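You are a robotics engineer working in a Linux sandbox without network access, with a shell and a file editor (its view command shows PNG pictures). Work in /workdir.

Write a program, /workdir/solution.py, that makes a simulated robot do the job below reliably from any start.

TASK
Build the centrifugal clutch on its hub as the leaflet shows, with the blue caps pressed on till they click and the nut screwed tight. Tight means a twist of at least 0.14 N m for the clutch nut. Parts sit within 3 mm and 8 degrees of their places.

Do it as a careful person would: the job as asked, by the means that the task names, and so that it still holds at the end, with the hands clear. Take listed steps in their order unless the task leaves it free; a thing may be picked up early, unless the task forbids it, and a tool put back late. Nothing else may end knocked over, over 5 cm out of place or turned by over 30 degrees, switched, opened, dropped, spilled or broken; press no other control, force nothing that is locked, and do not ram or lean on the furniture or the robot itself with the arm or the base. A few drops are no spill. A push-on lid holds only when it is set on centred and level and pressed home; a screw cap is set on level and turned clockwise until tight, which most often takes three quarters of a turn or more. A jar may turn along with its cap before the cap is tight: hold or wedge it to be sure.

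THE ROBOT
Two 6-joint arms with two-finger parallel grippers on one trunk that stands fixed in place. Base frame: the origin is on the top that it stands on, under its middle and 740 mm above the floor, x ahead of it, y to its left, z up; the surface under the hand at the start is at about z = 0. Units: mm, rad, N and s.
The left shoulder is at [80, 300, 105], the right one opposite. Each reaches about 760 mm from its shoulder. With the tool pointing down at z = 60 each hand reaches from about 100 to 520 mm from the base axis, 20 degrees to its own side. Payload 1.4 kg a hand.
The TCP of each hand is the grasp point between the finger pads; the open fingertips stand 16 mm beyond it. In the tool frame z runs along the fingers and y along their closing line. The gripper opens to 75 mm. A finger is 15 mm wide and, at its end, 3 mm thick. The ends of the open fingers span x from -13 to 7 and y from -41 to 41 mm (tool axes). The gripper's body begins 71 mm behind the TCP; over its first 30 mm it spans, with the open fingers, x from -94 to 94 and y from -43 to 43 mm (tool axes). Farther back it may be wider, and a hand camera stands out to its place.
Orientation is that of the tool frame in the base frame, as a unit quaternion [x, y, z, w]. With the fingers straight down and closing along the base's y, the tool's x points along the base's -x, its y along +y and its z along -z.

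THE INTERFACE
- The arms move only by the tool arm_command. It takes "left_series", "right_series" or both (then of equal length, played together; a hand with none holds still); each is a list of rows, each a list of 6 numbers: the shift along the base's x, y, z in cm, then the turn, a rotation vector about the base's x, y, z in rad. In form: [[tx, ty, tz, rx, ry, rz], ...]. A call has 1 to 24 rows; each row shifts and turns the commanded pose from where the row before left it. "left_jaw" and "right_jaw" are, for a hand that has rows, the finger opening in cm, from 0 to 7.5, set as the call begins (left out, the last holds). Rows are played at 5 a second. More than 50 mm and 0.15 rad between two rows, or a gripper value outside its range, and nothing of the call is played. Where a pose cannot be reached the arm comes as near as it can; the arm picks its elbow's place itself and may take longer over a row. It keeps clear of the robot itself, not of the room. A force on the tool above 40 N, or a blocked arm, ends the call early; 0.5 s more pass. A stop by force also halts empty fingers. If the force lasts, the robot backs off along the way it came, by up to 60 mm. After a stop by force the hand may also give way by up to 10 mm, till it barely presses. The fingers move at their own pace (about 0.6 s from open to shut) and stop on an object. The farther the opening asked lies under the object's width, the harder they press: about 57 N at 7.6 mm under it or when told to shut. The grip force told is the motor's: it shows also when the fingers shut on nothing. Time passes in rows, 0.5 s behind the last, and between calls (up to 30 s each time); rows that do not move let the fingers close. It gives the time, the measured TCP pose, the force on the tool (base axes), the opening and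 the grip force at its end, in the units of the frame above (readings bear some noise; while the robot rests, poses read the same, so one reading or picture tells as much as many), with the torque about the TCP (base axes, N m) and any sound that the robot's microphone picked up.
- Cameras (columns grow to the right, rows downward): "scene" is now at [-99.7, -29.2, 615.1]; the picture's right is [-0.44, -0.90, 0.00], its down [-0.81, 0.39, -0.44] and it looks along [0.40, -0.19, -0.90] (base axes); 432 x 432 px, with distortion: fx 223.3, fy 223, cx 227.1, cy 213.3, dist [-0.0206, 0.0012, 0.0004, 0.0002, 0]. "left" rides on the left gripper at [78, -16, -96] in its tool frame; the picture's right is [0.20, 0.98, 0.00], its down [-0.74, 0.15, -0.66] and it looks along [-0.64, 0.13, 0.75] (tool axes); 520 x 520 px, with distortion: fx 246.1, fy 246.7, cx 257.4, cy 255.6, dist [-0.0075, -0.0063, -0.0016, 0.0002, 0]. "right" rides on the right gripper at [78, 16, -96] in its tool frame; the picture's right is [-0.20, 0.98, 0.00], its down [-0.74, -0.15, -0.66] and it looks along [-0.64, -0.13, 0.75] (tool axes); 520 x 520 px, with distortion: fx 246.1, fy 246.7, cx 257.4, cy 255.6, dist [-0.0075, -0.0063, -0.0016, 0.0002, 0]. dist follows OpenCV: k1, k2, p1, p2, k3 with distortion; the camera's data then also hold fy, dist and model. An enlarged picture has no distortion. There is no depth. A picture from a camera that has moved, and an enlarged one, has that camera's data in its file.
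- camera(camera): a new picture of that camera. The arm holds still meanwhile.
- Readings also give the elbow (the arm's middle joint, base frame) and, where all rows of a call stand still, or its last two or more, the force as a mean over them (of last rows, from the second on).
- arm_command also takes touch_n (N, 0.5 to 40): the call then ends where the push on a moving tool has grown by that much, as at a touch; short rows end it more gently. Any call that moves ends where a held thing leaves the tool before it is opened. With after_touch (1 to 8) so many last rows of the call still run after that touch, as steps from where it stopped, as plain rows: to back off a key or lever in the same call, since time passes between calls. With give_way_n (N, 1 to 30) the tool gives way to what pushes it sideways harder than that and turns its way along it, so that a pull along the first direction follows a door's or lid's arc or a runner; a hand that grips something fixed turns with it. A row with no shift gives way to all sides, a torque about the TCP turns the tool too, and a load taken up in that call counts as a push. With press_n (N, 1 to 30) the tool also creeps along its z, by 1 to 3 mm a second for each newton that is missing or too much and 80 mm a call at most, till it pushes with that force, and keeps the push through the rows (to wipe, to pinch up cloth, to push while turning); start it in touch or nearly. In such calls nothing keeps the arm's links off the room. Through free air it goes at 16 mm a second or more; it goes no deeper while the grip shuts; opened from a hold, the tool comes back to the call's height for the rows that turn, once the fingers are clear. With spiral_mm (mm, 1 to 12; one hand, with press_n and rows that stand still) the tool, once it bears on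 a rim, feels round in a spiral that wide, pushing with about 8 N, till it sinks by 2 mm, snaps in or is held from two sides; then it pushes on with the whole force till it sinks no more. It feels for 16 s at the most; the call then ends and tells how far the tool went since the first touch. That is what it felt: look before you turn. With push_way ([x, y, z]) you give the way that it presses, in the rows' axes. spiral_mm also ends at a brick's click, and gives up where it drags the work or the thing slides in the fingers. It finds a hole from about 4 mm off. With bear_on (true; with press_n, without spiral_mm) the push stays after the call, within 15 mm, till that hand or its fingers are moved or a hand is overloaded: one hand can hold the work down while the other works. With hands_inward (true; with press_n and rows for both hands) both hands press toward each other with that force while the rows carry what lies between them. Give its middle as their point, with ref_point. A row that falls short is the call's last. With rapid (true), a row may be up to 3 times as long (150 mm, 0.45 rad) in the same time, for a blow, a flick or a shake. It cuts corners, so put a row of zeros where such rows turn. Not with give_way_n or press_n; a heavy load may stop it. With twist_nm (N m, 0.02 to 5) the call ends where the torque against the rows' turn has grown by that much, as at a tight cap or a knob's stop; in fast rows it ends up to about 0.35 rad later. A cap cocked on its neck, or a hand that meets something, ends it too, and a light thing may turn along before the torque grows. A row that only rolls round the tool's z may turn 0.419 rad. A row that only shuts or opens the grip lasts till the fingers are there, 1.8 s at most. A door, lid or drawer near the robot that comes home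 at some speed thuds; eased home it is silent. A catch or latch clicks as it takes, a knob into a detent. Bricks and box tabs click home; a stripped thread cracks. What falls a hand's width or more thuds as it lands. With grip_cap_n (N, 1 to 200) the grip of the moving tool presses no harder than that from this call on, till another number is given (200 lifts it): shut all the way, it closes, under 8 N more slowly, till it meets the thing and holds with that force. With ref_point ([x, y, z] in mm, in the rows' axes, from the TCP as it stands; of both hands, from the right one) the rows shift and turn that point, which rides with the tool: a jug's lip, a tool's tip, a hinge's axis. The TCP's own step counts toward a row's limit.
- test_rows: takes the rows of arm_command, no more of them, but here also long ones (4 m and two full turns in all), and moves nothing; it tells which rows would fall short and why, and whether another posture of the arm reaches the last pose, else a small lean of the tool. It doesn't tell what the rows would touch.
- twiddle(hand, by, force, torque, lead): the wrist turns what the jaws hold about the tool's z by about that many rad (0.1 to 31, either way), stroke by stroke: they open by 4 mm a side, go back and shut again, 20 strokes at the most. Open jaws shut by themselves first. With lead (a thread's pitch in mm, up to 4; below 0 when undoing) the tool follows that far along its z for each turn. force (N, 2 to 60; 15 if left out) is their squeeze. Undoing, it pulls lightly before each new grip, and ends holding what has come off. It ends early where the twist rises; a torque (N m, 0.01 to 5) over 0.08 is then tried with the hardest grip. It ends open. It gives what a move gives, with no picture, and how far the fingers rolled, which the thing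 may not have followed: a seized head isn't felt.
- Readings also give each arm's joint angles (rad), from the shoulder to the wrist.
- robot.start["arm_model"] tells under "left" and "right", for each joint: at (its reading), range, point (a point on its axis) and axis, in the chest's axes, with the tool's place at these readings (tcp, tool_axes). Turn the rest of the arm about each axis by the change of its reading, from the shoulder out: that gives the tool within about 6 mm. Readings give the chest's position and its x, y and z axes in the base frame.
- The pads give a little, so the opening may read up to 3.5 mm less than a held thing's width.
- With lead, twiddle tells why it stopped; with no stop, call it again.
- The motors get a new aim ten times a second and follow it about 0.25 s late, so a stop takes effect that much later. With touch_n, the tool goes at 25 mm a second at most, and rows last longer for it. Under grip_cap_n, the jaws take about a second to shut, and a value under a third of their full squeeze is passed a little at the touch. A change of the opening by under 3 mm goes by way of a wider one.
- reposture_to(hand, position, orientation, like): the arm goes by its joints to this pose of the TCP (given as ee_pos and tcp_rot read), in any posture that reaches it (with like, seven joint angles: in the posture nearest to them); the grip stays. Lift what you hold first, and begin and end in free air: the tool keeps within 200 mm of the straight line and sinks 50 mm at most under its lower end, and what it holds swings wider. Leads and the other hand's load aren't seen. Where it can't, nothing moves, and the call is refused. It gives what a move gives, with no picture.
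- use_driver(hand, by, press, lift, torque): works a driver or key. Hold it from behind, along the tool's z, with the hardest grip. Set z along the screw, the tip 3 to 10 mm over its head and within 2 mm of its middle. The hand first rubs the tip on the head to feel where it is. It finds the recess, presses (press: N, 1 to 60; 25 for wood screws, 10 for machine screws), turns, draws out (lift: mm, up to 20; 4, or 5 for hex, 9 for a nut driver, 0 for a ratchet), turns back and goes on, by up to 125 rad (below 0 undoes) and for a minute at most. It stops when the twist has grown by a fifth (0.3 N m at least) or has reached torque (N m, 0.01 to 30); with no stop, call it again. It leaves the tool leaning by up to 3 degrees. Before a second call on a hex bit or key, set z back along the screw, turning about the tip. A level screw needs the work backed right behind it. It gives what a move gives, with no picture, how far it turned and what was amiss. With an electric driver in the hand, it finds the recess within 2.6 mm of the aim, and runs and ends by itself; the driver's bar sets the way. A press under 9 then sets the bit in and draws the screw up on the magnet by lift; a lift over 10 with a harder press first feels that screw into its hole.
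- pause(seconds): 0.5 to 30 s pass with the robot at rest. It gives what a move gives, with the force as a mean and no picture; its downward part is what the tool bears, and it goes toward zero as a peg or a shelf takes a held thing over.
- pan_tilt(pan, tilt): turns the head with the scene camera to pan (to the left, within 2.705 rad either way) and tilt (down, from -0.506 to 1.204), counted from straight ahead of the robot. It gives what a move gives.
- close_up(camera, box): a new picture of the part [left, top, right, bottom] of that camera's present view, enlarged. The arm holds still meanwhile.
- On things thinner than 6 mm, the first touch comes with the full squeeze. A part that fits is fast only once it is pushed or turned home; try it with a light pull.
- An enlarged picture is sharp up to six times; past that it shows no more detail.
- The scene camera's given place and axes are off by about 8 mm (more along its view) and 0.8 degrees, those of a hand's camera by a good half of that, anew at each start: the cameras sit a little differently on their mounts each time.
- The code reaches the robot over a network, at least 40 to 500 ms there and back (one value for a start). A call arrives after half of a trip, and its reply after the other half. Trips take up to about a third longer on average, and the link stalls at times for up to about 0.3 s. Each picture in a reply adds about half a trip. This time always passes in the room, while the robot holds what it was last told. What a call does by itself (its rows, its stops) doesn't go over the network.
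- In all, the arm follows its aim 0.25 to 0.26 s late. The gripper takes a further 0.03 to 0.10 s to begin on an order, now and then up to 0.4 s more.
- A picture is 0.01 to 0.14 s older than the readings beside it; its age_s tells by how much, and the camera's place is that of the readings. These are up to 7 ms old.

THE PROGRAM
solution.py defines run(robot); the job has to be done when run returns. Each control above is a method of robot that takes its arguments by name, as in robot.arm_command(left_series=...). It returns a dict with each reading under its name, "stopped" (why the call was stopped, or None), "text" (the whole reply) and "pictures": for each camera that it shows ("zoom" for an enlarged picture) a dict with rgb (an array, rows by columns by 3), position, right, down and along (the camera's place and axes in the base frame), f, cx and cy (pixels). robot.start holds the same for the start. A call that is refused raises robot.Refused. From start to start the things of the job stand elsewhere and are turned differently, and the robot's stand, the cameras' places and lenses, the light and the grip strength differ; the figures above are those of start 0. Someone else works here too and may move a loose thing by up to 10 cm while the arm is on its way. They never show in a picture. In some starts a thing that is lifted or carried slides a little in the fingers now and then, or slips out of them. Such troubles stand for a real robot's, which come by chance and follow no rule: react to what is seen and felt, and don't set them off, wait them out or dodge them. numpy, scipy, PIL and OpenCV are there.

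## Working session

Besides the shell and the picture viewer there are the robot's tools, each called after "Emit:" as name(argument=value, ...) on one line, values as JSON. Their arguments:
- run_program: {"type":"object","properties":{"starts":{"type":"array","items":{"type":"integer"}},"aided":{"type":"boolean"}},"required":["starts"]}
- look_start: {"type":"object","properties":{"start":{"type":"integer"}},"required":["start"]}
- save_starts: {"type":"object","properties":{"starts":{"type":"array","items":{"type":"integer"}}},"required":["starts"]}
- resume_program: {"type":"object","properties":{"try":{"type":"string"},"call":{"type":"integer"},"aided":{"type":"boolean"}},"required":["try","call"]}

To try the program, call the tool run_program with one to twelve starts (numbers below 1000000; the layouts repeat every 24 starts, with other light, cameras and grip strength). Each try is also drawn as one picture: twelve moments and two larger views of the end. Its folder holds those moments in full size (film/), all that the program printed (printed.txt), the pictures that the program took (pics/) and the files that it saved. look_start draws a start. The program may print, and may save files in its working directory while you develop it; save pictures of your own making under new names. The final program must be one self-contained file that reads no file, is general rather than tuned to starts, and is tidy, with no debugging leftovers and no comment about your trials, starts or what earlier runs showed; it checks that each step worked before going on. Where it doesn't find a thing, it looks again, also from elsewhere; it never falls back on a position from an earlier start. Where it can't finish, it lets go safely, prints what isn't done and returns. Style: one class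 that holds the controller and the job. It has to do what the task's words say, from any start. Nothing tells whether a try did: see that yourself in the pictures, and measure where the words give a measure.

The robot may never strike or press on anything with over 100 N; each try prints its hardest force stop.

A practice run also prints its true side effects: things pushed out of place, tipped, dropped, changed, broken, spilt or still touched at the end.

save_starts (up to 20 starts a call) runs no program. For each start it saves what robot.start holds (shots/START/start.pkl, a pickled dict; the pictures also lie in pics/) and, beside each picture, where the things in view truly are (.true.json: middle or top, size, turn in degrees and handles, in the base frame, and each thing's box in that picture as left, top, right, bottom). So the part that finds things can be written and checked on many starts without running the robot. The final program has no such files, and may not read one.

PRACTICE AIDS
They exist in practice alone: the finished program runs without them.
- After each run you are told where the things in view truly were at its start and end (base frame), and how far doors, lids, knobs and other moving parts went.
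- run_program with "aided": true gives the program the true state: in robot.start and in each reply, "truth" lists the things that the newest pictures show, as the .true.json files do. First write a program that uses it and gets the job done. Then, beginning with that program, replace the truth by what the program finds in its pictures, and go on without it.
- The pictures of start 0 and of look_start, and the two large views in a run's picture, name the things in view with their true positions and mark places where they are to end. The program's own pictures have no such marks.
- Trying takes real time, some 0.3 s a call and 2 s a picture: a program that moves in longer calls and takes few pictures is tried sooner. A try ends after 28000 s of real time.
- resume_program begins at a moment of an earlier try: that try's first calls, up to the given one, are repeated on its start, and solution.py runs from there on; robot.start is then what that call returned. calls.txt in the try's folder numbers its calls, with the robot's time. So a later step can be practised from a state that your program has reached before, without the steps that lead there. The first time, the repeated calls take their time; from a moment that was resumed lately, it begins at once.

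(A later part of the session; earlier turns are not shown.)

```bash
cd /workdir && cat src/b_models.py src/c_arm.py
```

```text
# ---------------------------------------------------------------- the clutch
# Every part has its origin in the middle of its foot and its axis along z.

PIN_CIRCLE = 37.7
DISC_TOP, LONG_PIN_TOP, SHORT_PIN_TOP, SHAFT_TOP = 39.1, 65.9, 52.9, 103.9

# The jig: the hub's red base, the peg board beside it with its two rails, and what sticks out of them.
BASE_YAW = -44 * DEG
BASE, BOARD, RAILS = (0, 0, 72, 72, 8), (-12.6, 236.5, 87.6, 105.5, 8.6), (-12, 161, 18, 9, 16)
STUDS = [*[(x, y, 5.5, 12) for x in (-61.4, 61.4) for y in (-61.4, 61.4)],
         *[(x, y, 3.6, 10.5) for x in (-92.7, 68.7) for y in (137.8, 335)],
         *[(x, y, radius, 16) for x, radius in ((-11.5, 2.3), (-70.3, 3.3)) for y in (211.3, 261.7, 312)]]


def sleeve(radius, height, chamfer, face, foot, bore, closed=False):
    """A short tube, chamfered to this radius at its top face, and by so much at its foot."""
    rims = [rim(radius, foot), rim(radius, height - chamfer), rim(face, height), rim(bore, 0)]
    return join(tube(radius, 0, height - chamfer), tube(radius, height - chamfer, height, top_radius=face),
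                *rims, *([] if closed else [rim(bore, height)]))


def spindle_shape():
    pieces = [tube(49.85, 33.7, DISC_TOP), rim(49.85, DISC_TOP), rim(49.85, 33.7), rim(14.2, 41.3),
              tube(7.5, 41.3, 87), tube(5, 89, 102.4), rim(4.35, SHAFT_TOP)]
    for k in range(6):
        at = polar(PIN_CIRCLE, 60 * k * DEG)
        radius, tip, top = (2.5, 1.77, SHORT_PIN_TOP) if k % 2 else (3.5, 2.47, LONG_PIN_TOP)
        pieces += [tube(radius, DISC_TOP, top - 1.5, at), rim(tip, top, at)]
    return join(*pieces)


def slab(x, y, length, width, top):
    """A rectangle on the bench, given in the axes of the hub's base by its middle and half sides."""
    corners = [[x + i * length, y + j * width, 0] for i, j in ((1, 1), (-1, 1), (-1, -1), (1, -1))]
    return prism(apply(spin(BASE_YAW), corners)[:, :2], 0.7, top, 3)


def shoe_shape():
    """Its origin is the hub's axis, and its pivot hole lies on the x axis."""
    body, lining = np.linspace(-13.7, 89.8, 15) * DEG, np.linspace(12.2, 89.3, 13) * DEG
    return join(prism(np.r_[polar(49.16, body), polar(24.3, body[::-1])], 0, 15.4),
                prism(np.r_[polar(51.64, lining), polar(48, lining[::-1])], 0, 14.9),
                rim(6.6, 15.4, polar(PIN_CIRCLE, 0)), rim(6.6, 15.4, polar(PIN_CIRCLE, 60 * DEG)))


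def plate_shape():
    holes = [rim(4.16, 1.7, polar(PIN_CIRCLE, 120 * k * DEG)) for k in range(3)]
    return join(tube(47.08, 0, 1.7, bore=22.1), rim(47.08, 1.7), tube(24.3, 1.7, 10.3, bore=22.1),
                rim(24.3, 10.3), rim(22.1, 10.3), rim(22.1, 0.4), *holes)


def drum_shape():
    teeth = (np.arange(48) // 4 * 30 + np.tile([-11, -2, 2, 11], 12)) * DEG
    sprocket = prism(polar(np.tile([18, 22.7, 22.7, 18], 12), teeth), 41.5, 46, 2.5)
    sprocket.edges = sprocket.edges[sprocket.edges[:, 2] > 45.9]
    return join(tube(55.5, 0, 32), rim(55.5, 0), rim(54.9, 32.8), sprocket,
                tube(14.6, 33, 47.5), rim(14.6, 47.5), rim(11.9, 47.5))


def turns_of(count):
    return np.array([spin(2 * np.pi * k / count) for k in range(count)])


def kind(form, radius, height, turns, grain, width, tip, grips, force, foot=(0, 0)):
    """A kind of part. It looks the same in so many turns about its axis and is searched for with
    that grain. The fingers close on that width with that force, their tips so high above its
    foot; each grip gives the place between them and the direction of the hand's camera."""
    centre = np.r_[foot, height / 2]
    return Record(form=form, radius=radius, height=height, turns=turns_of(turns), grain=grain, width=width,
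                  force=force, foot=np.r_[foot, 0], middle=centre, span=norm(form.edges[:, :3] - centre).max(),
                  grips=[shift(0, 0, tip) @ grip for grip in grips])


ROUND, CENTRED = 36, [np.eye(4)]
BUSH = sleeve(6.0, 16.15, 1.0, 5.19, 0.7, 4.33)
DAMPER = sleeve(6.02, 13.55, 0.85, 4.93, 1.1, 2.83)
CAP = sleeve(6.64, 10.03, 1.1, 5.66, 0, 3.9, closed=True)
WASHER = sleeve(13.97, 2.94, 0.55, 13.56, 0.2, 6.0)
BEARING = join(tube(11.43, 0, 48.1), *[rim(r, z) for r in (11.52, 8.3) for z in (0, 48.1)])
NUT = join(prism(polar(11.07, 60 * np.arange(6) * DEG), 0, 15, 1), rim(5.25, 15), rim(5.25, 0))
SHOE_GRIPS = [spin(a * DEG) @ shift(36.9, 0, 0) @ spin(b * DEG) for a in (26, 38, 50) for b in (90, -90)]
KINDS = {
    "bush": kind(BUSH, 6, 16, ROUND, 0.4, 12, 5.5, CENTRED, 35),
    "damper": kind(DAMPER, 6, 13.6, ROUND, 0.4, 12, 4.5, CENTRED, 20),
    "shoe": kind(shoe_shape(), 14, 15.4, 1, 1.2, 29.5, 7, SHOE_GRIPS, 50, polar(34, 38 * DEG)),
    "plate": kind(plate_shape(), 47, 10.3, 3, 1.5, 48.6, 4, [spin(a * DEG) for a in range(0, 120, 15)], 45),
    "cap": kind(CAP, 6.6, 10, ROUND, 0.4, 13.2, 3.5, CENTRED, 35),
    "bearing": kind(BEARING, 11.4, 48, ROUND, 0.8, 22.8, 26, CENTRED, 35),
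    "drum": kind(drum_shape(), 55.5, 47.5, 12, 1.5, 44.5, 36.5, [spin(15 * DEG)], 55),
    "washer": kind(WASHER, 14, 2.9, ROUND, 0.6, 28, 0.2, CENTRED, 30),
    "nut": kind(NUT, 11, 15, 6, 0.6, 19, 5, CENTRED, 45),
}
SPINDLE = spindle_shape()
HUB = join(SPINDLE, slab(*BASE))
JIG = join(HUB, slab(*BOARD))
LEAFLET = join(line([140, -210, 265], [0, -210, 3], 4), line([0, -210, 3], [0, 210, 3], 4),
               line([0, 210, 3], [140, 210, 265], 4))

# The leaflet's steps: each part's seats on the hub, the heights at which its foot meets a pin or
# a shoulder on the way down, and how far above its seat the fingers have to stop.
ON_PINS = turns_of(3)
STEPS = {name: Record(seats=seats, entries=entries, short=short) for name, seats, entries, short in [
    ("bush", ON_PINS @ shift(PIN_CIRCLE, 0, DISC_TOP), [LONG_PIN_TOP], 0),
    ("damper", ON_PINS @ spin(60 * DEG) @ shift(PIN_CIRCLE, 0, DISC_TOP), [SHORT_PIN_TOP], 0),
    ("shoe", ON_PINS @ shift(0, 0, DISC_TOP), [55.1], 5),
    ("plate", [shift(0, 0, 55.1)], [LONG_PIN_TOP], 0),
    ("cap", ON_PINS @ shift(PIN_CIRCLE, 0, 57.5), [LONG_PIN_TOP], 3),
    ("bearing", [shift(0, 0, 41.3)], [SHAFT_TOP, 89], 0),
    ("drum", [shift(0, 0, 41.3)], [89.4, 58], 0),
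    ("washer", [shift(0, 0, 89.3)], [SHAFT_TOP], 4),
    ("nut", [shift(0, 0, 92.4)], [SHAFT_TOP], 9),
]}
PITCH = 1.5
TIGHT = 0.3  # N m: twice what the nut needs, as the torque is only reckoned from the motors

# One finger in the tool frame, with y counted from its pad: the tip and the wider root.
FINGER_TIP = np.array([[4.72, 0, 15.75], [4.72, 2.84, 15.75], [-6.9, 0, 15.75], [-6.9, 2.84, 15.75],
                       [4.67, 0, -14], [4.67, 8.26, -14], [-30.3, 0, -14], [-30.3, 7, -14]])
FINGER_ROOT = np.r_[FINGER_TIP[4:], [[6.5, 0, -62], [6.5, 21, -62], [-68, 0, -62], [-68, 19, -62]]]
PALM = np.array([[x, y, z] for x in (-90, 8) for y in (-46, 46) for z in (-62, -100)])
BETWEEN_TIPS = np.array([-1.1, 0, 15.75])
GAZE = np.array([-0.37, 0, 0.93])  # a direction in which the hand's camera sees past the fingers


def both_fingers(corners, opening):
    corners = corners + Y * opening / 2
    return [corners, corners * [1, -1, 1]]


def leaning(lean, place=(0, 0, 0)):
    """The tool's pose with its fingertips at a place, pointing down but for a lean about their closing line."""
    return pose(rot(Y * lean) @ rot(X * np.pi), place) @ shift(*-BETWEEN_TIPS)


def upright_grasps(part, leans):
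    """The ways to take a standing part: the tool's poses in its frame as it is taken and put, the
    width between the pads, and what speaks against each. A pad bridges a shoe's hollow side, so
    there the middle between its slanting edges has to lie on the grip."""
    sort = KINDS[part.name]
    for grip in sort.grips:
        for lean in np.array(leans) * DEG:
            grasp = grip @ leaning(lean, X * (3.4 - 9.7 * lean) * (part.name == "shoe"))
            yield Record(taking=sort.turns @ grasp, putting=grasp, width=sort.width, cost=3 * lean ** 2)


def righting_grasps(part):
    """The same for a tipped part. The hand takes it leaning one way and sets it down leaning the
    other, near enough to upright for it to fall on its foot; one on its head comes to lie.
    One that lies along an edge is first carried away from there by its two ends."""
    sort = KINDS[part.name]
    tall, tipped = sort.height > 30, 180 if part.pose[2, 2] < -0.7 else 90
    turns, deeper = turns_of(ROUND), shift(0, 0, 2.5)
    if part.name != "cap":
        turns = np.r_[turns, pose(rot(X * np.pi), Z * sort.height) @ turns]
    level = turns[np.abs((part.pose @ turns)[:, 2, 1]) < 0.1]
    for first, second, way in product((26, 32, 38), np.array([33, 38]) + 8 * tall, (DEG, -DEG)):
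        taking, putting = (leaning(lean * way, sort.middle + 14 * tall * Z) @ deeper for lean in (tipped - first, second))
        yield Record(taking=level @ taking, putting=putting, width=sort.width, cost=(76 + 8 * tall - first - second) ** 2 / 60)
    if tipped == 90:
        yield Record(taking=turns @ pose(rot(X * np.pi / 2), sort.middle) @ leaning(0) @ deeper,
                     putting=leaning(0, sort.radius * Z) @ deeper, width=sort.height, cost=5)


def hand_balls(opening):
    """The hand with its camera as balls (x, y, z, radius), with more to spare away from the tips."""
    points = []
    for hull, levels in ((FINGER_TIP, (0, 0.3, 0.65)), (FINGER_ROOT, (0, 0.25, 0.5, 0.75, 1))):
        for level in levels:
            a, b, c, d = hull[:4] + level * (hull[4:] - hull[:4])
            points += [a, c, *np.linspace(b, d, 3 + int(norm(d - b) / 14))]
    points = np.vstack([*both_fingers(np.array(points), opening), PALM])
    bulges = [[85, 0, -104, 36], [40, 0, -120, 16], [-44, 0, -135, 40], [-44, 0, -175, 55]]
    return np.r_[np.c_[points, 0.03 * norm(points - BETWEEN_TIPS)], bulges]


# ---------------------------------------------------------------- room to move
# A block is an upright box with rounded corners: x, y, top, corner radius, half length, half width, yaw.

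def block(at, top, radius, half=(0, 0), yaw=0):
    return [*at[:2], top, radius, *half, yaw]


def middle(part):
    return apply(part.pose, KINDS[part.name].middle)


def upright(part):
    return part.pose[2, 2] > 0.75


def solid_blocks(form, T):
    return [block(top, top[2], solid.radius) for solid in form.solids for top in apply(T, [[*solid.at, solid.z1]])]


def part_blocks(part):
    sort = KINDS[part.name]
    if part.name == "shoe":
        cores = np.c_[polar(38, np.linspace(0, 76, 5) * DEG), np.full(5, sort.height / 2)]
    elif part.pose[2, 2] < 0.99:
        cores = np.outer([0.2, 0.5, 0.8], Z * sort.height)
    else:
        return solid_blocks(sort.form, part.pose)
    top = apply(part.pose, sort.form.edges[:, :3])[:, 2].max()
    return [block(core, top, sort.radius) for core in apply(part.pose, cores)]


def gaps(points, blocks):
    """The distance of each point from the nearest block, negative inside one."""
    least = np.full(points.shape[:-1], 999.0)
    low, high = points.reshape(-1, 3).min(0), points.reshape(-1, 3).max(0)
    for x, y, top, radius, length, width, yaw in blocks:
        if norm(np.clip([x, y, min(top, high[2])], low, high) - [x, y, min(top, high[2])]) > radius + length + width + 40:
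            continue
        dx, dy = points[..., 0] - x, points[..., 1] - y
        if length:
            u = np.abs(dx * np.cos(yaw) + dy * np.sin(yaw)) - length
            v = np.abs(dy * np.cos(yaw) - dx * np.sin(yaw)) - width
            beside = np.maximum(u, v) - radius
        else:
            beside = np.hypot(dx, dy) - radius
        least = np.minimum(least, np.maximum(beside, points[..., 2] - top))
    return least


def riding(poses, balls):
    """For each tool pose, the middles of the balls that ride on the tool."""
    return balls[:, :3] @ np.swapaxes(poses[..., :3, :3], -1, -2) + poses[..., None, :3, 3]


def clearance(poses, balls, blocks):
    return (gaps(np.float32(riding(poses, balls)), blocks) - balls[:, 3]).min(-1)


def crowding(room):
    """A cost that fades with room and has no end below -1."""
    return np.where(room > -1, 4 * np.exp(-np.maximum(room, -1)), np.inf)


def cheapest(plans):
    return min(plans, key=lambda plan: plan.cost, default=Record(cost=np.inf))


def scenery_blocks(leaflet):
    """The leaning leaflet as a flight of steps, and the feet of the robot's mast and arms."""
    steps = [block(apply(leaflet, [150 + x, 0, 0]), 1.9 * x + 38, 0, (150, 210), heading(leaflet[:, 0]))
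             for x in range(0, 140, 20)]
    feet = [each for foot in ARM_FEET.values() for each in (block(foot, 4, 0, (38, 102)), block(foot, 140, 40))]
    return steps + feet + [block((-5, 0), 15, 62)]


def jig_blocks(hub):
    """The floors that parts may rest on, and the things that stick out of them."""
    base = hub @ spin(BASE_YAW)
    slabs = [block(apply(base, [x, y, 0]), top, 0, half, heading(base[:, 0])) for x, y, *half, top in (BASE, BOARD, RAILS)]
    studs = [block(apply(base, [x, y, 0]), top, radius) for x, y, radius, top in STUDS]
    return [block((0, 0), 0, 5000), *slabs[:2]], slabs[2:] + studs + solid_blocks(SPINDLE, hub @ shift(0, 0, 1))


# ---------------------------------------------------------------- the arms
# Joint angles count about the axes below for both arms, from an arm stretched straight up.

ARM_FEET = {"left": np.array([60.0, 300, 105]), "right": np.array([60.0, -300, 105])}
JOINT_AXES = np.array([Z, Y, Y, Y, X, Z])
LINKS = np.array([[20, 0, 0], [0, 0, 264], [-60, 0, 245], [0, 0, 74], [0, 0, 0], [44, 0, 166.3]])
JOINT_RANGE = np.array([[-2.58, -1.535, 0.3, -1.535, -1.535, -2.059],
                        [2.58, 2.059, 3.054, 1.535, 1.535, 2.059]])
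REST = np.array([0, -0.6, 1.55, 0.4, 0, 0])
BACKLASH = 0.1 * DEG

# The mast and the arms' feet as capsules: start, run and radius.
BODY = [([26, 0, 0], 600 * Z - 261 * X, 6), ([-5, 0, 0], 13 * Z, 29),
        *[([x, y - 69, 25], 138 * Y, 16) for x, y, _ in ARM_FEET.values()],
        *[([x, y, 0], 97 * Z, 37) for x, y, _ in ARM_FEET.values()]]

# What makes an arm's readings differ from the truth: offsets of the six joints, and small steps
# of its foot, of its tool, and of its tool in the present posture alone. Usual values and spreads.
UNITS = np.r_[[DEG] * 6, [1, 1, 1, DEG, DEG, DEG] * 3]
USUAL_ERROR = UNITS * np.r_[0, 0.65, 0.2, 0, 0, 0, 0, 0, 0, 0, -1, 0, 1.3, 0, -0.8, 0, 0.15, -0.3, np.zeros(6)]
ERROR_SPREAD = UNITS * np.r_[1.2, 0.4, 0.5, 2.3, 1.5, 2.3, 10, 7, 2, 0.3, 0.3, 0.1,
                             0.5, 0.5, 0.5, 0.3, 0.3, 0.2, 0.9, 0.9, 0.9, 0.3, 0.3, 0.25]


def tool_at(foot, joints):
    R, place = np.eye(3), foot
    for axis, link, angle in zip(JOINT_AXES, LINKS, joints):
        R = R @ rot(axis * angle)
        place = place + R @ link
    return pose(R, place)


def joints_for(foot, T):
    """The joint angles for a tool pose, or for many; out of range where it is out of reach."""
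    R = T[..., :3, :3]
    wrist = T[..., :3, 3] - R @ LINKS[5] - foot
    turn = np.arctan2(wrist[..., 1], wrist[..., 0])
    cos, sin = np.cos(turn)[..., None], np.sin(turn)[..., None]
    outward, sideways = cos * R[..., 0, :] + sin * R[..., 1, :], cos * R[..., 1, :] - sin * R[..., 0, :]
    pitch = np.arctan2(outward[..., 2], R[..., 2, 2])
    pitch = wrap(pitch - 2) + 2
    out = norm(wrist[..., :2]) - LINKS[0, 0] - LINKS[3, 2] * np.sin(pitch)
    up = wrist[..., 2] - LINKS[3, 2] * np.cos(pitch)
    upper, fore = norm(LINKS[1:3])
    bend = np.arccos(np.clip((out ** 2 + up ** 2 - upper ** 2 - fore ** 2) / (2 * upper * fore), -1, 1))
    shoulder = np.arctan2(out, up) - np.arctan2(fore * np.sin(bend), upper + fore * np.cos(bend))
    elbow = bend - np.arctan2(LINKS[2, 0], LINKS[2, 2])
    return np.stack([turn, shoulder, elbow, pitch - shoulder - elbow,
                     -np.arcsin(np.clip(sideways[..., 2], -1, 1)),
                     np.arctan2(sideways[..., 0], sideways[..., 1])], -1)


def slack(joints):
    """How far the joint nearest to its limit is from it."""
    return np.minimum(joints - JOINT_RANGE[0], JOINT_RANGE[1] - joints).min(-1)


def body_gap(arm, poses, opening):
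    """About how much nearer to its body the robot would let the hand come."""
    balls = np.array([[91, -19 * np.sign(arm.foot[1]), -91, 36], [-45, 0, -176, 70]] +
                     [[x, side * y, z, radius] for side in (-1, 1) for x, y, z, radius in
                      ([-73, 25, -57, 52], [-8, 25, -57, 52], [-16, opening / 2, -20, 56], [0, opening / 2, 8, 44])])
    points, least = riding(poses, balls), np.inf
    for start, run, radius in BODY:
        along = np.clip((points - start) @ run / (run @ run), 0, 1)[..., None]
        least = np.minimum(least, norm(points - start - along * run) - radius - balls[:, 3])
    return least.min(-1)


def true_tool(arm, read, error):
    """Where the tool is when it is read at this pose."""
    joints = joints_for(arm.foot, read) + error[:6] + [arm.play, 0, 0, 0, 0, 0]
    return shift(*arm.foot) @ nudge(error[6:12]) @ tool_at(np.zeros(3), joints) @ nudge(error[12:18] + error[18:])


def joints_to_reach(arm, T):
    """The joint readings at which the tool truly is at this pose, or at these poses."""
    foot, tool = shift(*arm.foot) @ nudge(arm.error[6:12]), nudge(arm.error[12:18] + arm.error[18:])
    return joints_for(np.zeros(3), inv(foot) @ T @ inv(tool)) - arm.error[:6]


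def raised(arm, T, height):
    """The pose lifted to a height, and leaning outward as far as the wrist then needs."""
    place = np.r_[T[:2, 3], height]
    across = np.cross(unit((place - arm.foot) * [1, 1, 0]), Z)
    poses = np.array([pose(rot(across * lean * DEG) @ T[:3, :3], place) for lean in range(0, 60, 2)])
    return poses[np.argmax(np.minimum(slack(joints_to_reach(arm, poses)), 0.01))]


def sweep(foot, start, end):
    """Tool poses, a row apart, on the even way between two sets of joint angles."""
    fine = [tool_at(foot, joints) for joints in np.linspace(start, end, 9)]
    steps = np.array([step_of(inv(a) @ b) for a, b in zip(fine, fine[1:])])
    rows = int(8 * max(norm(steps[:, :3]).max() / 42, norm(steps[:, 3:]).max() / 0.135)) + 1
    return [tool_at(foot, joints) for joints in np.linspace(start, end, rows + 1)[1:]]
```

```bash
cd /workdir && cat src/d_survey.py; cat tools/harness.py; cat tools/sh.sh tools/v.sh tools/assemble.py
```

```text
# ---------------------------------------------------------------- finding things on the bench

# How a part may rest: tipped by so many degrees, and the turns in which that is searched for.
UPRIGHT, LYING = (0, [0]), (90, range(0, 180, 15))
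ATTITUDES = {
    "drum": [(0, range(0, 30, 10))],
    "plate": [(0, range(0, 120, 10))],
    "shoe": [(0, range(0, 360, 6))],
    "bearing": [UPRIGHT, (90, range(0, 180, 9))],
    "washer": [UPRIGHT, (22, range(0, 360, 45))],
    "nut": [(0, range(0, 60, 12)), LYING],
    "cap": [UPRIGHT, (180, [0]), (90, range(0, 360, 20))],
    "bush": [UPRIGHT, LYING],
    "damper": [UPRIGHT, LYING],
}

# A part's colour against the bench, as ranges of logarithms: lightness, red over blue, and green.
TINTS = {
    "drum": [(-1.2, -0.6), (-0.45, -0.25), (-0.05, 0.0)],
    "plate": [(-0.4, 0.7), (0.1, 0.5), (0.14, 0.23)],
    "shoe": [(-0.2, 0.6), (-0.42, -0.12), (-0.04, 0.04)],
    "bearing": [(-1.05, 0.4), (-0.38, 0.62), (-0.05, 0.16)],
    "washer": [(-0.2, 0.8), (-0.45, -0.12), (-0.03, 0.04)],
    "nut": [(-0.3, 0.6), (-0.4, -0.08), (-0.02, 0.04)],
    "cap": [(-0.5, 0.4), (-1.6, -1.0), (-0.1, 0.05)],
    "bush": [(-0.7, 0.3), (0.3, 1.0), (-0.15, 0.26)],
    "damper": [(-1.1, -0.5), (-0.5, -0.28), (-0.06, 0.02)],
}
FAINT, LIKELY, SURE, PLAIN = 0.4, 0.47, 0.6, 0.66  # grades of the merit with which a part is seen


def stitch(whole, tiles):
    """One sharp picture from close-ups, each evened out to the colours of the whole view."""
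    f, n = np.median([tile.f for tile in tiles]), len(whole.rgb)
    corners = np.vstack([([[0], [n - 1]] - tile.lens[:2, 2]) * f / tile.f for tile in tiles])
    low = np.floor(corners.min(0))
    size = tuple((np.ceil(corners.max(0)) - low).astype(int))
    ramp = np.minimum(np.minimum(np.arange(n), np.arange(n)[::-1]) + 0.1, 20)
    grid = np.dstack(np.meshgrid(np.arange(12, n, 24), np.arange(12, n, 24))) - 0.5
    total = 0
    for tile in tiles:
        rays = 500 * np.dstack([(grid - tile.lens[:2, 2]) / tile.f, np.ones(grid.shape[:2])])
        gain = np.median((sample(cv2.blur(whole.smooth, (3, 3)), project(whole, rays)) + 1) /
                         (sample(cv2.blur(tile.smooth, (24, 24)), grid) + 1), (0, 1))
        layers = np.dstack([tile.rgb * gain, np.ones((n, n))]) * np.outer(ramp, ramp)[..., None]
        total += cv2.warpAffine(np.float32(layers), np.c_[np.eye(2), -tile.lens[:2, 2] - low * tile.f / f] * f / tile.f, size)
    right, down, along, position = whole.pose[:3].T
    view = make_view(dict(rgb=np.uint8(np.clip(total[..., :3] / np.maximum(total[..., 3:], 1e-6), 0, 255)),
                          f=f, cx=-low[0], cy=-low[1], right=right, down=down, along=along, position=position))
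    view.masked = cv2.dilate(np.uint8(total[..., 3] == 0), np.ones((9, 9)))
    return view


def red_middle(view):
    """About where the hub's red base lies, or None. The red on the leaflet is farther off."""
    hue, strength, light = cv2.split(cv2.cvtColor(view.rgb, cv2.COLOR_RGB2HSV))
    rows, columns = np.nonzero(((hue > 168) | (hue < 3)) & (strength > 110) & (light > 60))
    points = on_plane(view, np.c_[columns, rows], BASE[4])[:, :2] if len(rows) else np.zeros((0, 2))
    points = points[(points[:, 0] > 100) & (points[:, 0] < 480) & (np.abs(points[:, 1]) < 520)]
    if len(points) < 150:
        return None
    centre = points[norm(points - np.median(points, 0)).argmin()]
    for _ in range(4):
        centre = np.array(cv2.minAreaRect(np.float32(points[norm(points - centre) < 115]))[0])
    return np.r_[centre, 0]


def find_jig(view, near):
    """The jig's pose before the camera: first its square base, then which side has the board."""
    guesses = [inv(view.pose) @ shift(*near) @ spin(turn * DEG) for turn in range(0, 90, 3)]
    base = locate(view, slab(*BASE), guesses, 30, 2, [9, 9, 9, 0.02, 0.02, 0.1], [(SPINDLE, guesses[0])])
    return best(fit(view, JIG, base.pose @ spin(k * np.pi / 2), [4, 4, 4, 0.012, 0.012, 0.02], 12) for k in range(4))


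def find_leaflet(view, hub):
    """The pose of the leaflet's lower edge. It stands behind the hub."""
    behind = hub @ spin(BASE_YAW) @ shift(205, 0, 0)
    guesses = [inv(view.pose) @ behind @ shift(x, y, 0) @ spin(turn * DEG)
               for x in (-25, 0, 25) for y in range(-90, 91, 30) for turn in (-2, 0, 2)]
    found = locate(view, LEAFLET, guesses, 18, 2, [9, 9, 0.5, 0.003, 0.003, 0.03])
    return on_bench(view.pose @ found.pose) if found.score > 0.55 else behind


def on_bench(T):
    return shift(*T[:2, 3], 0) @ spin(heading(T[:, 0]))


def floor_at(floors, point):
    return max(floor[2] for floor in floors if gaps(point * [[1, 1, 0]] - Z, [floor])[0] < 0)


def lowest(part):
    return apply(part.pose, KINDS[part.name].form.edges[:, :3])[:, 2].min()


def grounded(view, name, T, floors):
    """The part at pose T, slid along the line of sight till it rests on the highest floor that it meets."""
    part = Record(name=name, pose=T)
    ray = middle(part) - view.pose[:3, 3]
    for height in sorted({floor[2] for floor in floors}, reverse=True):
        part.pose = shift(*ray * (height - lowest(part)) / ray[2]) @ part.pose
        if floor_at(floors, middle(part)) >= height:
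            break
    return part


def silhouette(view, part):
    corners = project(view, apply(inv(view.pose) @ part.pose, KINDS[part.name].form.edges[:, :3]))
    return cv2.fillConvexPoly(np.zeros_like(view.masked), cv2.convexHull(np.int32(corners)), 1)


def tint_error(name, colours, bench):
    """How far colours lie outside the range of a kind of part, in units of what light may change.
    Where metal glares white, its colour tells nothing."""
    mix = np.array([[1 / 3, 1, -0.5], [1 / 3, 0, 1], [1 / 3, -1, -0.5]])
    tint = np.log((colours + 3.0) / (bench + 3.0)) @ mix
    glare = 0 if name in ("drum", "damper", "cap") else np.clip((colours.min(-1) - 170.0) / 60, 0, 0.8)
    return norm((tint - np.clip(tint, *np.transpose(TINTS[name]))) / [0.4, 0.2, 0.08]) * (1 - glare)


def contrast(colours, ground, plain):
    """From 0 to 1, how plainly colours differ from a ground; a mere shadow counts for little."""
    change = np.log((colours + 20.0) / (ground + 20.0))
    return np.clip(norm(change - 0.6 * change.mean(-1, keepdims=True)) / plain - 0.4, 0, 1)


def likely_spots(view, name, bench):
    """The pixels where something of a part's size and colour stands out, the plainest first."""
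    sort = KINDS[name]
    scale = 4 * view.pose[2, 3] / view.f / max(sort.radius, sort.span / 2)
    small = cv2.resize(view.rgb, None, fx=scale, fy=scale, interpolation=cv2.INTER_AREA)
    plain = np.minimum(contrast(small, cv2.medianBlur(small, 31), 0.16), contrast(small, bench, 0.16))
    if name == "bearing":  # on the whole it has the bench's colour, but its needles make stripes
        stripes = contrast(np.float32(view.rgb), cv2.blur(view.smooth, (9, 9)), 0.12)
        plain = np.maximum(plain, 1.5 * cv2.resize(stripes, plain.shape[::-1], interpolation=cv2.INTER_AREA))
    likeness = plain * np.exp(-3 * tint_error(name, small, bench) ** 2)
    blobs = cv2.GaussianBlur(likeness, (0, 0), 2) - 0.8 * cv2.GaussianBlur(likeness, (0, 0), 5)
    for _ in range(400):
        spot = cv2.minMaxLoc(blobs)[3]
        cv2.circle(blobs, spot, 6, -1, -1)
        yield (np.array(spot) + 0.5) / scale


def match_part(view, name, pixel, floors, others, bench):
    """The attitudes and places in which a part may explain the picture round a pixel, with their merits."""
    sort, camera = KINDS[name], inv(view.pose)
    for lean, turns in ATTITUDES[name]:
        tipped = pose(rot(X * lean * DEG)) @ shift(*-sort.middle)
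        spot = middle(grounded(view, name, shift(*on_plane(view, pixel, 0)[0]) @ tipped, floors))
        near = crop(view, pixel, (2.2 * sort.span + 4) * view.f / apply(camera, spot)[2])
        guesses = [camera @ shift(*spot) @ spin(turn * DEG) @ tipped for turn in turns]
        give = 0.1 if name == "washer" else 0.01
        spread = [3, 3, 3, give, 0.2 if lean == 90 else give, 0.2 if len(sort.turns) < ROUND and not lean else 1e-3]
        for T in search(near, sort.form, guesses, sort.span, 1.5 * sort.grain, others, keep=2):
            T = camera @ grounded(view, name, view.pose @ T, floors).pose
            ray = np.r_[unit(inv(T)[:3, 3]), 0, 0, 0]
            found = fit(near, sort.form, T, np.diag(np.square(spread)) - 8 * np.outer(ray, ray),
                        max(3, 3 * sort.grain * view.f / T[2, 3]), others)
            if found.score > 0.35:
                part = grounded(view, name, view.pose @ found.pose, floors)
                inside = silhouette(near, part)
                colour = np.array(cv2.mean(near.rgb, cv2.erode(inside, np.ones((3, 3))))[:3])
                around = cv2.dilate(inside, np.ones((11, 11))) - cv2.dilate(inside, np.ones((5, 5)))
                outlined = cv2.mean(contrast(near.smooth, colour, 0.08), around)[0]
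                part.merit = found.score * min(found.shown / 0.7, 1) * min(outlined / 0.9, 1)
                part.merit *= np.exp(-tint_error(name, colour, bench) ** 2)
                note(None, part, found, outlined, tint_error(name, colour, bench), colour, bench)
                yield part


def find_parts(view, wanted, area, floors, built, bench):
    """What looks like the wanted parts in an area. Large ones come first and cover their place."""
    others = [(form, inv(view.pose) @ T) for form, T in built]
    parts = []
    for name in sorted(wanted, key=lambda name: -KINDS[name].span):
        spots = (pixel for pixel in likely_spots(view, name, bench)
                 if in_picture(view, pixel) and norm(area - on_plane(view, pixel, 0)).min() < 15)
        for pixel in islice(spots, 20 + len(area) // 12):
            for part in apart(match_part(view, name, pixel, floors, others, bench)):
                parts.append(part)
                if part.merit > PLAIN:
                    view.masked |= silhouette(view, part)
            if sum(part.name == name and part.merit > PLAIN for part in parts) >= wanted[name]:
                break
    return apart(parts)


def in_sight(view, points, blocks):
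    """Which of these points a view shows with room round them."""
    rays = points + (view.pose[:3, 3] - points) * np.linspace(0, 1, 30)[:, None, None]
    free = (gaps(rays, blocks) > 0.2 * rays[..., 2]) | (rays[..., 2] < 20)
    return in_picture(view, project(view, apply(inv(view.pose), points)), view.f / 30) & free.all(0)


def apart(parts):
    """The parts by falling merit, without those that would share their place with a better one."""
    kept = []
    for part in sorted(parts, key=lambda part: -part.merit):
        if part.merit > FAINT and not any(overlap(part, other) or overlap(other, part) for other in kept):
            kept.append(part)
    return kept


def overlap(part, other):
    return gaps(middle(part)[None], part_blocks(other))[0] < 2


def work_area(hub, scenery):
    """Points, 20 mm apart, of the free bench round the hub that an arm can reach."""
    points = apply(hub @ spin(BASE_YAW), np.mgrid[-330:290:20, -540:541:20, 0:1].reshape(3, -1).T)
    stretch = np.min([norm(points[:, :2] - foot[:2]) for foot in ARM_FEET.values()], 0)
    return points[(norm(points - hub[:3, 3]) < 540) & (stretch < 600) & (gaps(points, scenery) > 5)]
"""dev harness: tracing, checkpoints, resume"""
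import lib,os,time,traceback
from lib import *
S=Record(calls=0,n=0,log=None,t0=time.time(),truth={},spent={},limit=1000,troubles=0)
class Spy:
    def __init__(s,r): s.r=r; s.start=r.start; s.Refused=r.Refused
    def __getattr__(s,k):
        def f(**kw):
            S.calls+=1
            if S.calls>S.limit: raise KeyboardInterrupt('call limit')
            t=time.time(); r=getattr(s.r,k)(**kw); S.last=r; S.spent[k]=S.spent.get(k,0)+time.time()-t
            if r.get('pictures'): S.truth=r.get('truth')
            extra=[l for l in r['text'].split('\n') if not l.startswith(('stops so far','clock','left','right','chest','head')) and 'times; it has' not in l and l.strip() not in ('','taken')]
            if extra: note('TEXT',k,' | '.join(extra)[:400])
            return r
        return f
def fmt(x):
    if isinstance(x,(np.ndarray,list)):
        x=np.array(x,float)
        if x.shape==(6,): x=x/UNITS[6:12]
        return '['+' '.join('%.1f'%v for v in x.ravel())+']'
    return '%.2f'%x if isinstance(x,(float,np.floating)) else str(x)
def note(*a):
    if a[0] is None: return
    if S.log is None: S.log=open('trace.txt','w')
    print(S.calls,*map(fmt,a),file=S.log,flush=True)
    S.troubles=0 if a[0]=='CK' else S.troubles+(a[0]=='TROUBLE')
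    if a[0]=='TROUBLE' and S.troubles>=4: raise KeyboardInterrupt('troubles')
def trace(view,tag,form,found,guess,others=()):
    if found: note(tag,found.score,found.shown,step_of(inv(guess)@found.pose))
    else: note(tag,'nothing')
    im=view.rgb[...,::-1].copy(); cv2.drawContours(im,cv2.findContours(view.masked,cv2.RETR_LIST,cv2.CHAIN_APPROX_SIMPLE)[0],-1,(255,0,255))
    for u in visible_edges(view,form,found.pose if found else guess,others)[1]: cv2.circle(im,tuple(np.round(u*8).astype(int)),8,(0,255,0),-1,cv2.LINE_AA,3)
    cv2.putText(im,'%s %.2f'%(tag,found.score if found else 0),(3,510),0,.6,(0,255,255),2); cv2.imwrite('t%04d.jpg'%S.calls,im,[1,85])
    name=[k for k,v in KINDS.items() if v.form is form]
    with open('views.pkl','ab') as f: pickle.dump(dict(call=S.calls,tag=tag,name=name[0] if name else 'hub',jpg=cv2.imencode('.jpg',view.rgb,[1,96,cv2.IMWRITE_JPEG_SAMPLING_FACTOR,cv2.IMWRITE_JPEG_SAMPLING_FACTOR_444])[1],lens=view.lens,mask=cv2.imencode('.png',view.masked)[1],guess=guess,found=found),f)
def checkpoint(b):
    pickle.dump({k:v for k,v in b.__dict__.items() if k not in('robot','reading')} | {'arms':[Record(**{**a.__dict__,'view':Record(**{**a.view.__dict__,'smooth':None,'rgb':[0]*520,'masked':None})}) for a in b.arms]},open('ck%d.pkl'%S.calls,'wb'))
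    note('CK','t=%.0f'%(time.time()-S.t0),'clock',b.reading.get('clock'))
    pickle.dump({k:v for k,v in b.reading.items() if k not in('pictures','truth')},open('rd%d.pkl'%S.calls,'wb'))
def show(view,found,likeliest):
    im=draw(view,[(KINDS[p.name].form,inv(view.pose)@p.pose) for p in likeliest][:0])
    for p in found:
        u=project(view,apply(inv(view.pose),middle(p))).astype(int); ok=any(p is q for q in likeliest)
        cv2.putText(im,'%s %.2f'%(p.name,p.merit),(int(u[0])+12,int(u[1])-10),0,.7,(0,255,0) if ok else (0,0,255),2); cv2.circle(im,(int(u[0]),int(u[1])),3,(255,255,0),-1)
    cv2.imwrite('t%04d.jpg'%S.calls,im,[1,80])
    pickle.dump(Record(**{**view.__dict__,'smooth':None,'masked':None,'rgb':cv2.imencode('.jpg',view.rgb,[1,96,cv2.IMWRITE_JPEG_SAMPLING_FACTOR,cv2.IMWRITE_JPEG_SAMPLING_FACTOR_444])[1]}),open('sv%d.pkl'%S.calls,'wb'))
    note('SURVEY',len(likeliest),' '.join('%s%s %.2f%s%s'%('' if any(p is q for q in likeliest) else '~',p.name,p.merit,'' if upright(p) else 'T','h'*p.by_hand) for p in found if p.by_hand or (p.merit<.66 and any(p is q for q in likeliest)) or (p.merit>.5 and not any(p is q for q in likeliest)) or (not upright(p) and any(p is q for q in likeliest))))
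lib.note,lib.trace,lib.checkpoint,lib.show=note,trace,checkpoint,show
def make(robot,resume=None):
    if not resume: return ClutchBuilder(Spy(robot))
    run,call=resume; b=ClutchBuilder.__new__(ClutchBuilder); b.__dict__=pickle.load(open(f'/workdir/runs/{run}/ck{call}.pkl','rb'))
    b.reading=pickle.load(open(f'/workdir/runs/{run}/rd{call}.pkl','rb')); b.robot=Spy(robot); S.calls=call; return b
def full(robot,resume=None):
    b=make(robot,resume)
    def f():
        undone=b.build(); b.insist(b.withdraw,tries=4); note('UNDONE',str(undone))
        v=b.enlarge('scene',b.whole_view('scene'),project(b.whole_view('scene'),apply(inv(b.head)@b.hub,[[0,0,60]]))); cv2.imwrite('end.jpg',v.rgb[...,::-1])
    go(f)
def go(f):
    try: f()
    except BaseException: note(traceback.format_exc()[-700:] if sys.exc_info()[0] is not KeyboardInterrupt else 'ABORT')
    note('END t=%.0f'%(time.time()-S.t0),time.strftime('%H:%M:%S'),str({k:int(v) for k,v in S.spent.items()}))
def tru(word): return [(t['centre'],t['yaw'],t['tilt']) for t in (S.last.get('truth') or []) if word in t['name']]
#!/bin/sh
grep -v -E "^[0-9]+ (sight [0-9.]+ 0.(5[5-9]|[6789])|pick|lag|load 0.(5[89]|[6789])|settled|grip|lowered|pressed|fingers 0.[789]|jig 0.[789]|PLAN [a-z]+ [0-3]\.|stroke [0-9]+ (10|9[5-9])|TEXT arm_command heard: snap)" $(/workdir/tools/tr.sh $1)/trace.txt | awk '$2=="CK"{next} $2=="INSPECT"{printf "%s:%s%s %s %s ", $1,$3,$4,$5,$6; n=1; next} {if(n)print ""; n=0; print}' | cut -c1-600
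#!/bin/bash
# v.sh run cols size calls...
d=$(/workdir/tools/tr.sh $1); c=$2; s=$3; shift 3; f=""
for n in "$@"; do f="$f $d/t$(printf %04d $n).jpg"; done
cd /workdir; python3 tools/mont.py $c $s $f
"""python3 tools/assemble.py [dev|resume run call]  -> writes solution.py (final by default)"""
import sys,re,glob
if len(sys.argv)>1:
    arg='' if sys.argv[1]=='dev' else ',(%r,%s)'%(sys.argv[2],sys.argv[3])
    open('/workdir/solution.py','w').write("import sys; sys.path.insert(0,'/workdir/tools')\nfrom harness import *\ndef run(robot): full(robot%s)\n"%arg); sys.exit()
s=''.join(open(f).read() for f in sorted(glob.glob('/workdir/src/[a-z]_*.py')))
s=''.join(l for l in s.splitlines(True) if not re.match(r'\s+(note|trace|show|checkpoint)\(',l))
compile(s,'solution.py','exec'); open('/workdir/solution.py','w').write(s); print(len(s.splitlines()),'lines; longest',max(map(len,s.splitlines())))
```

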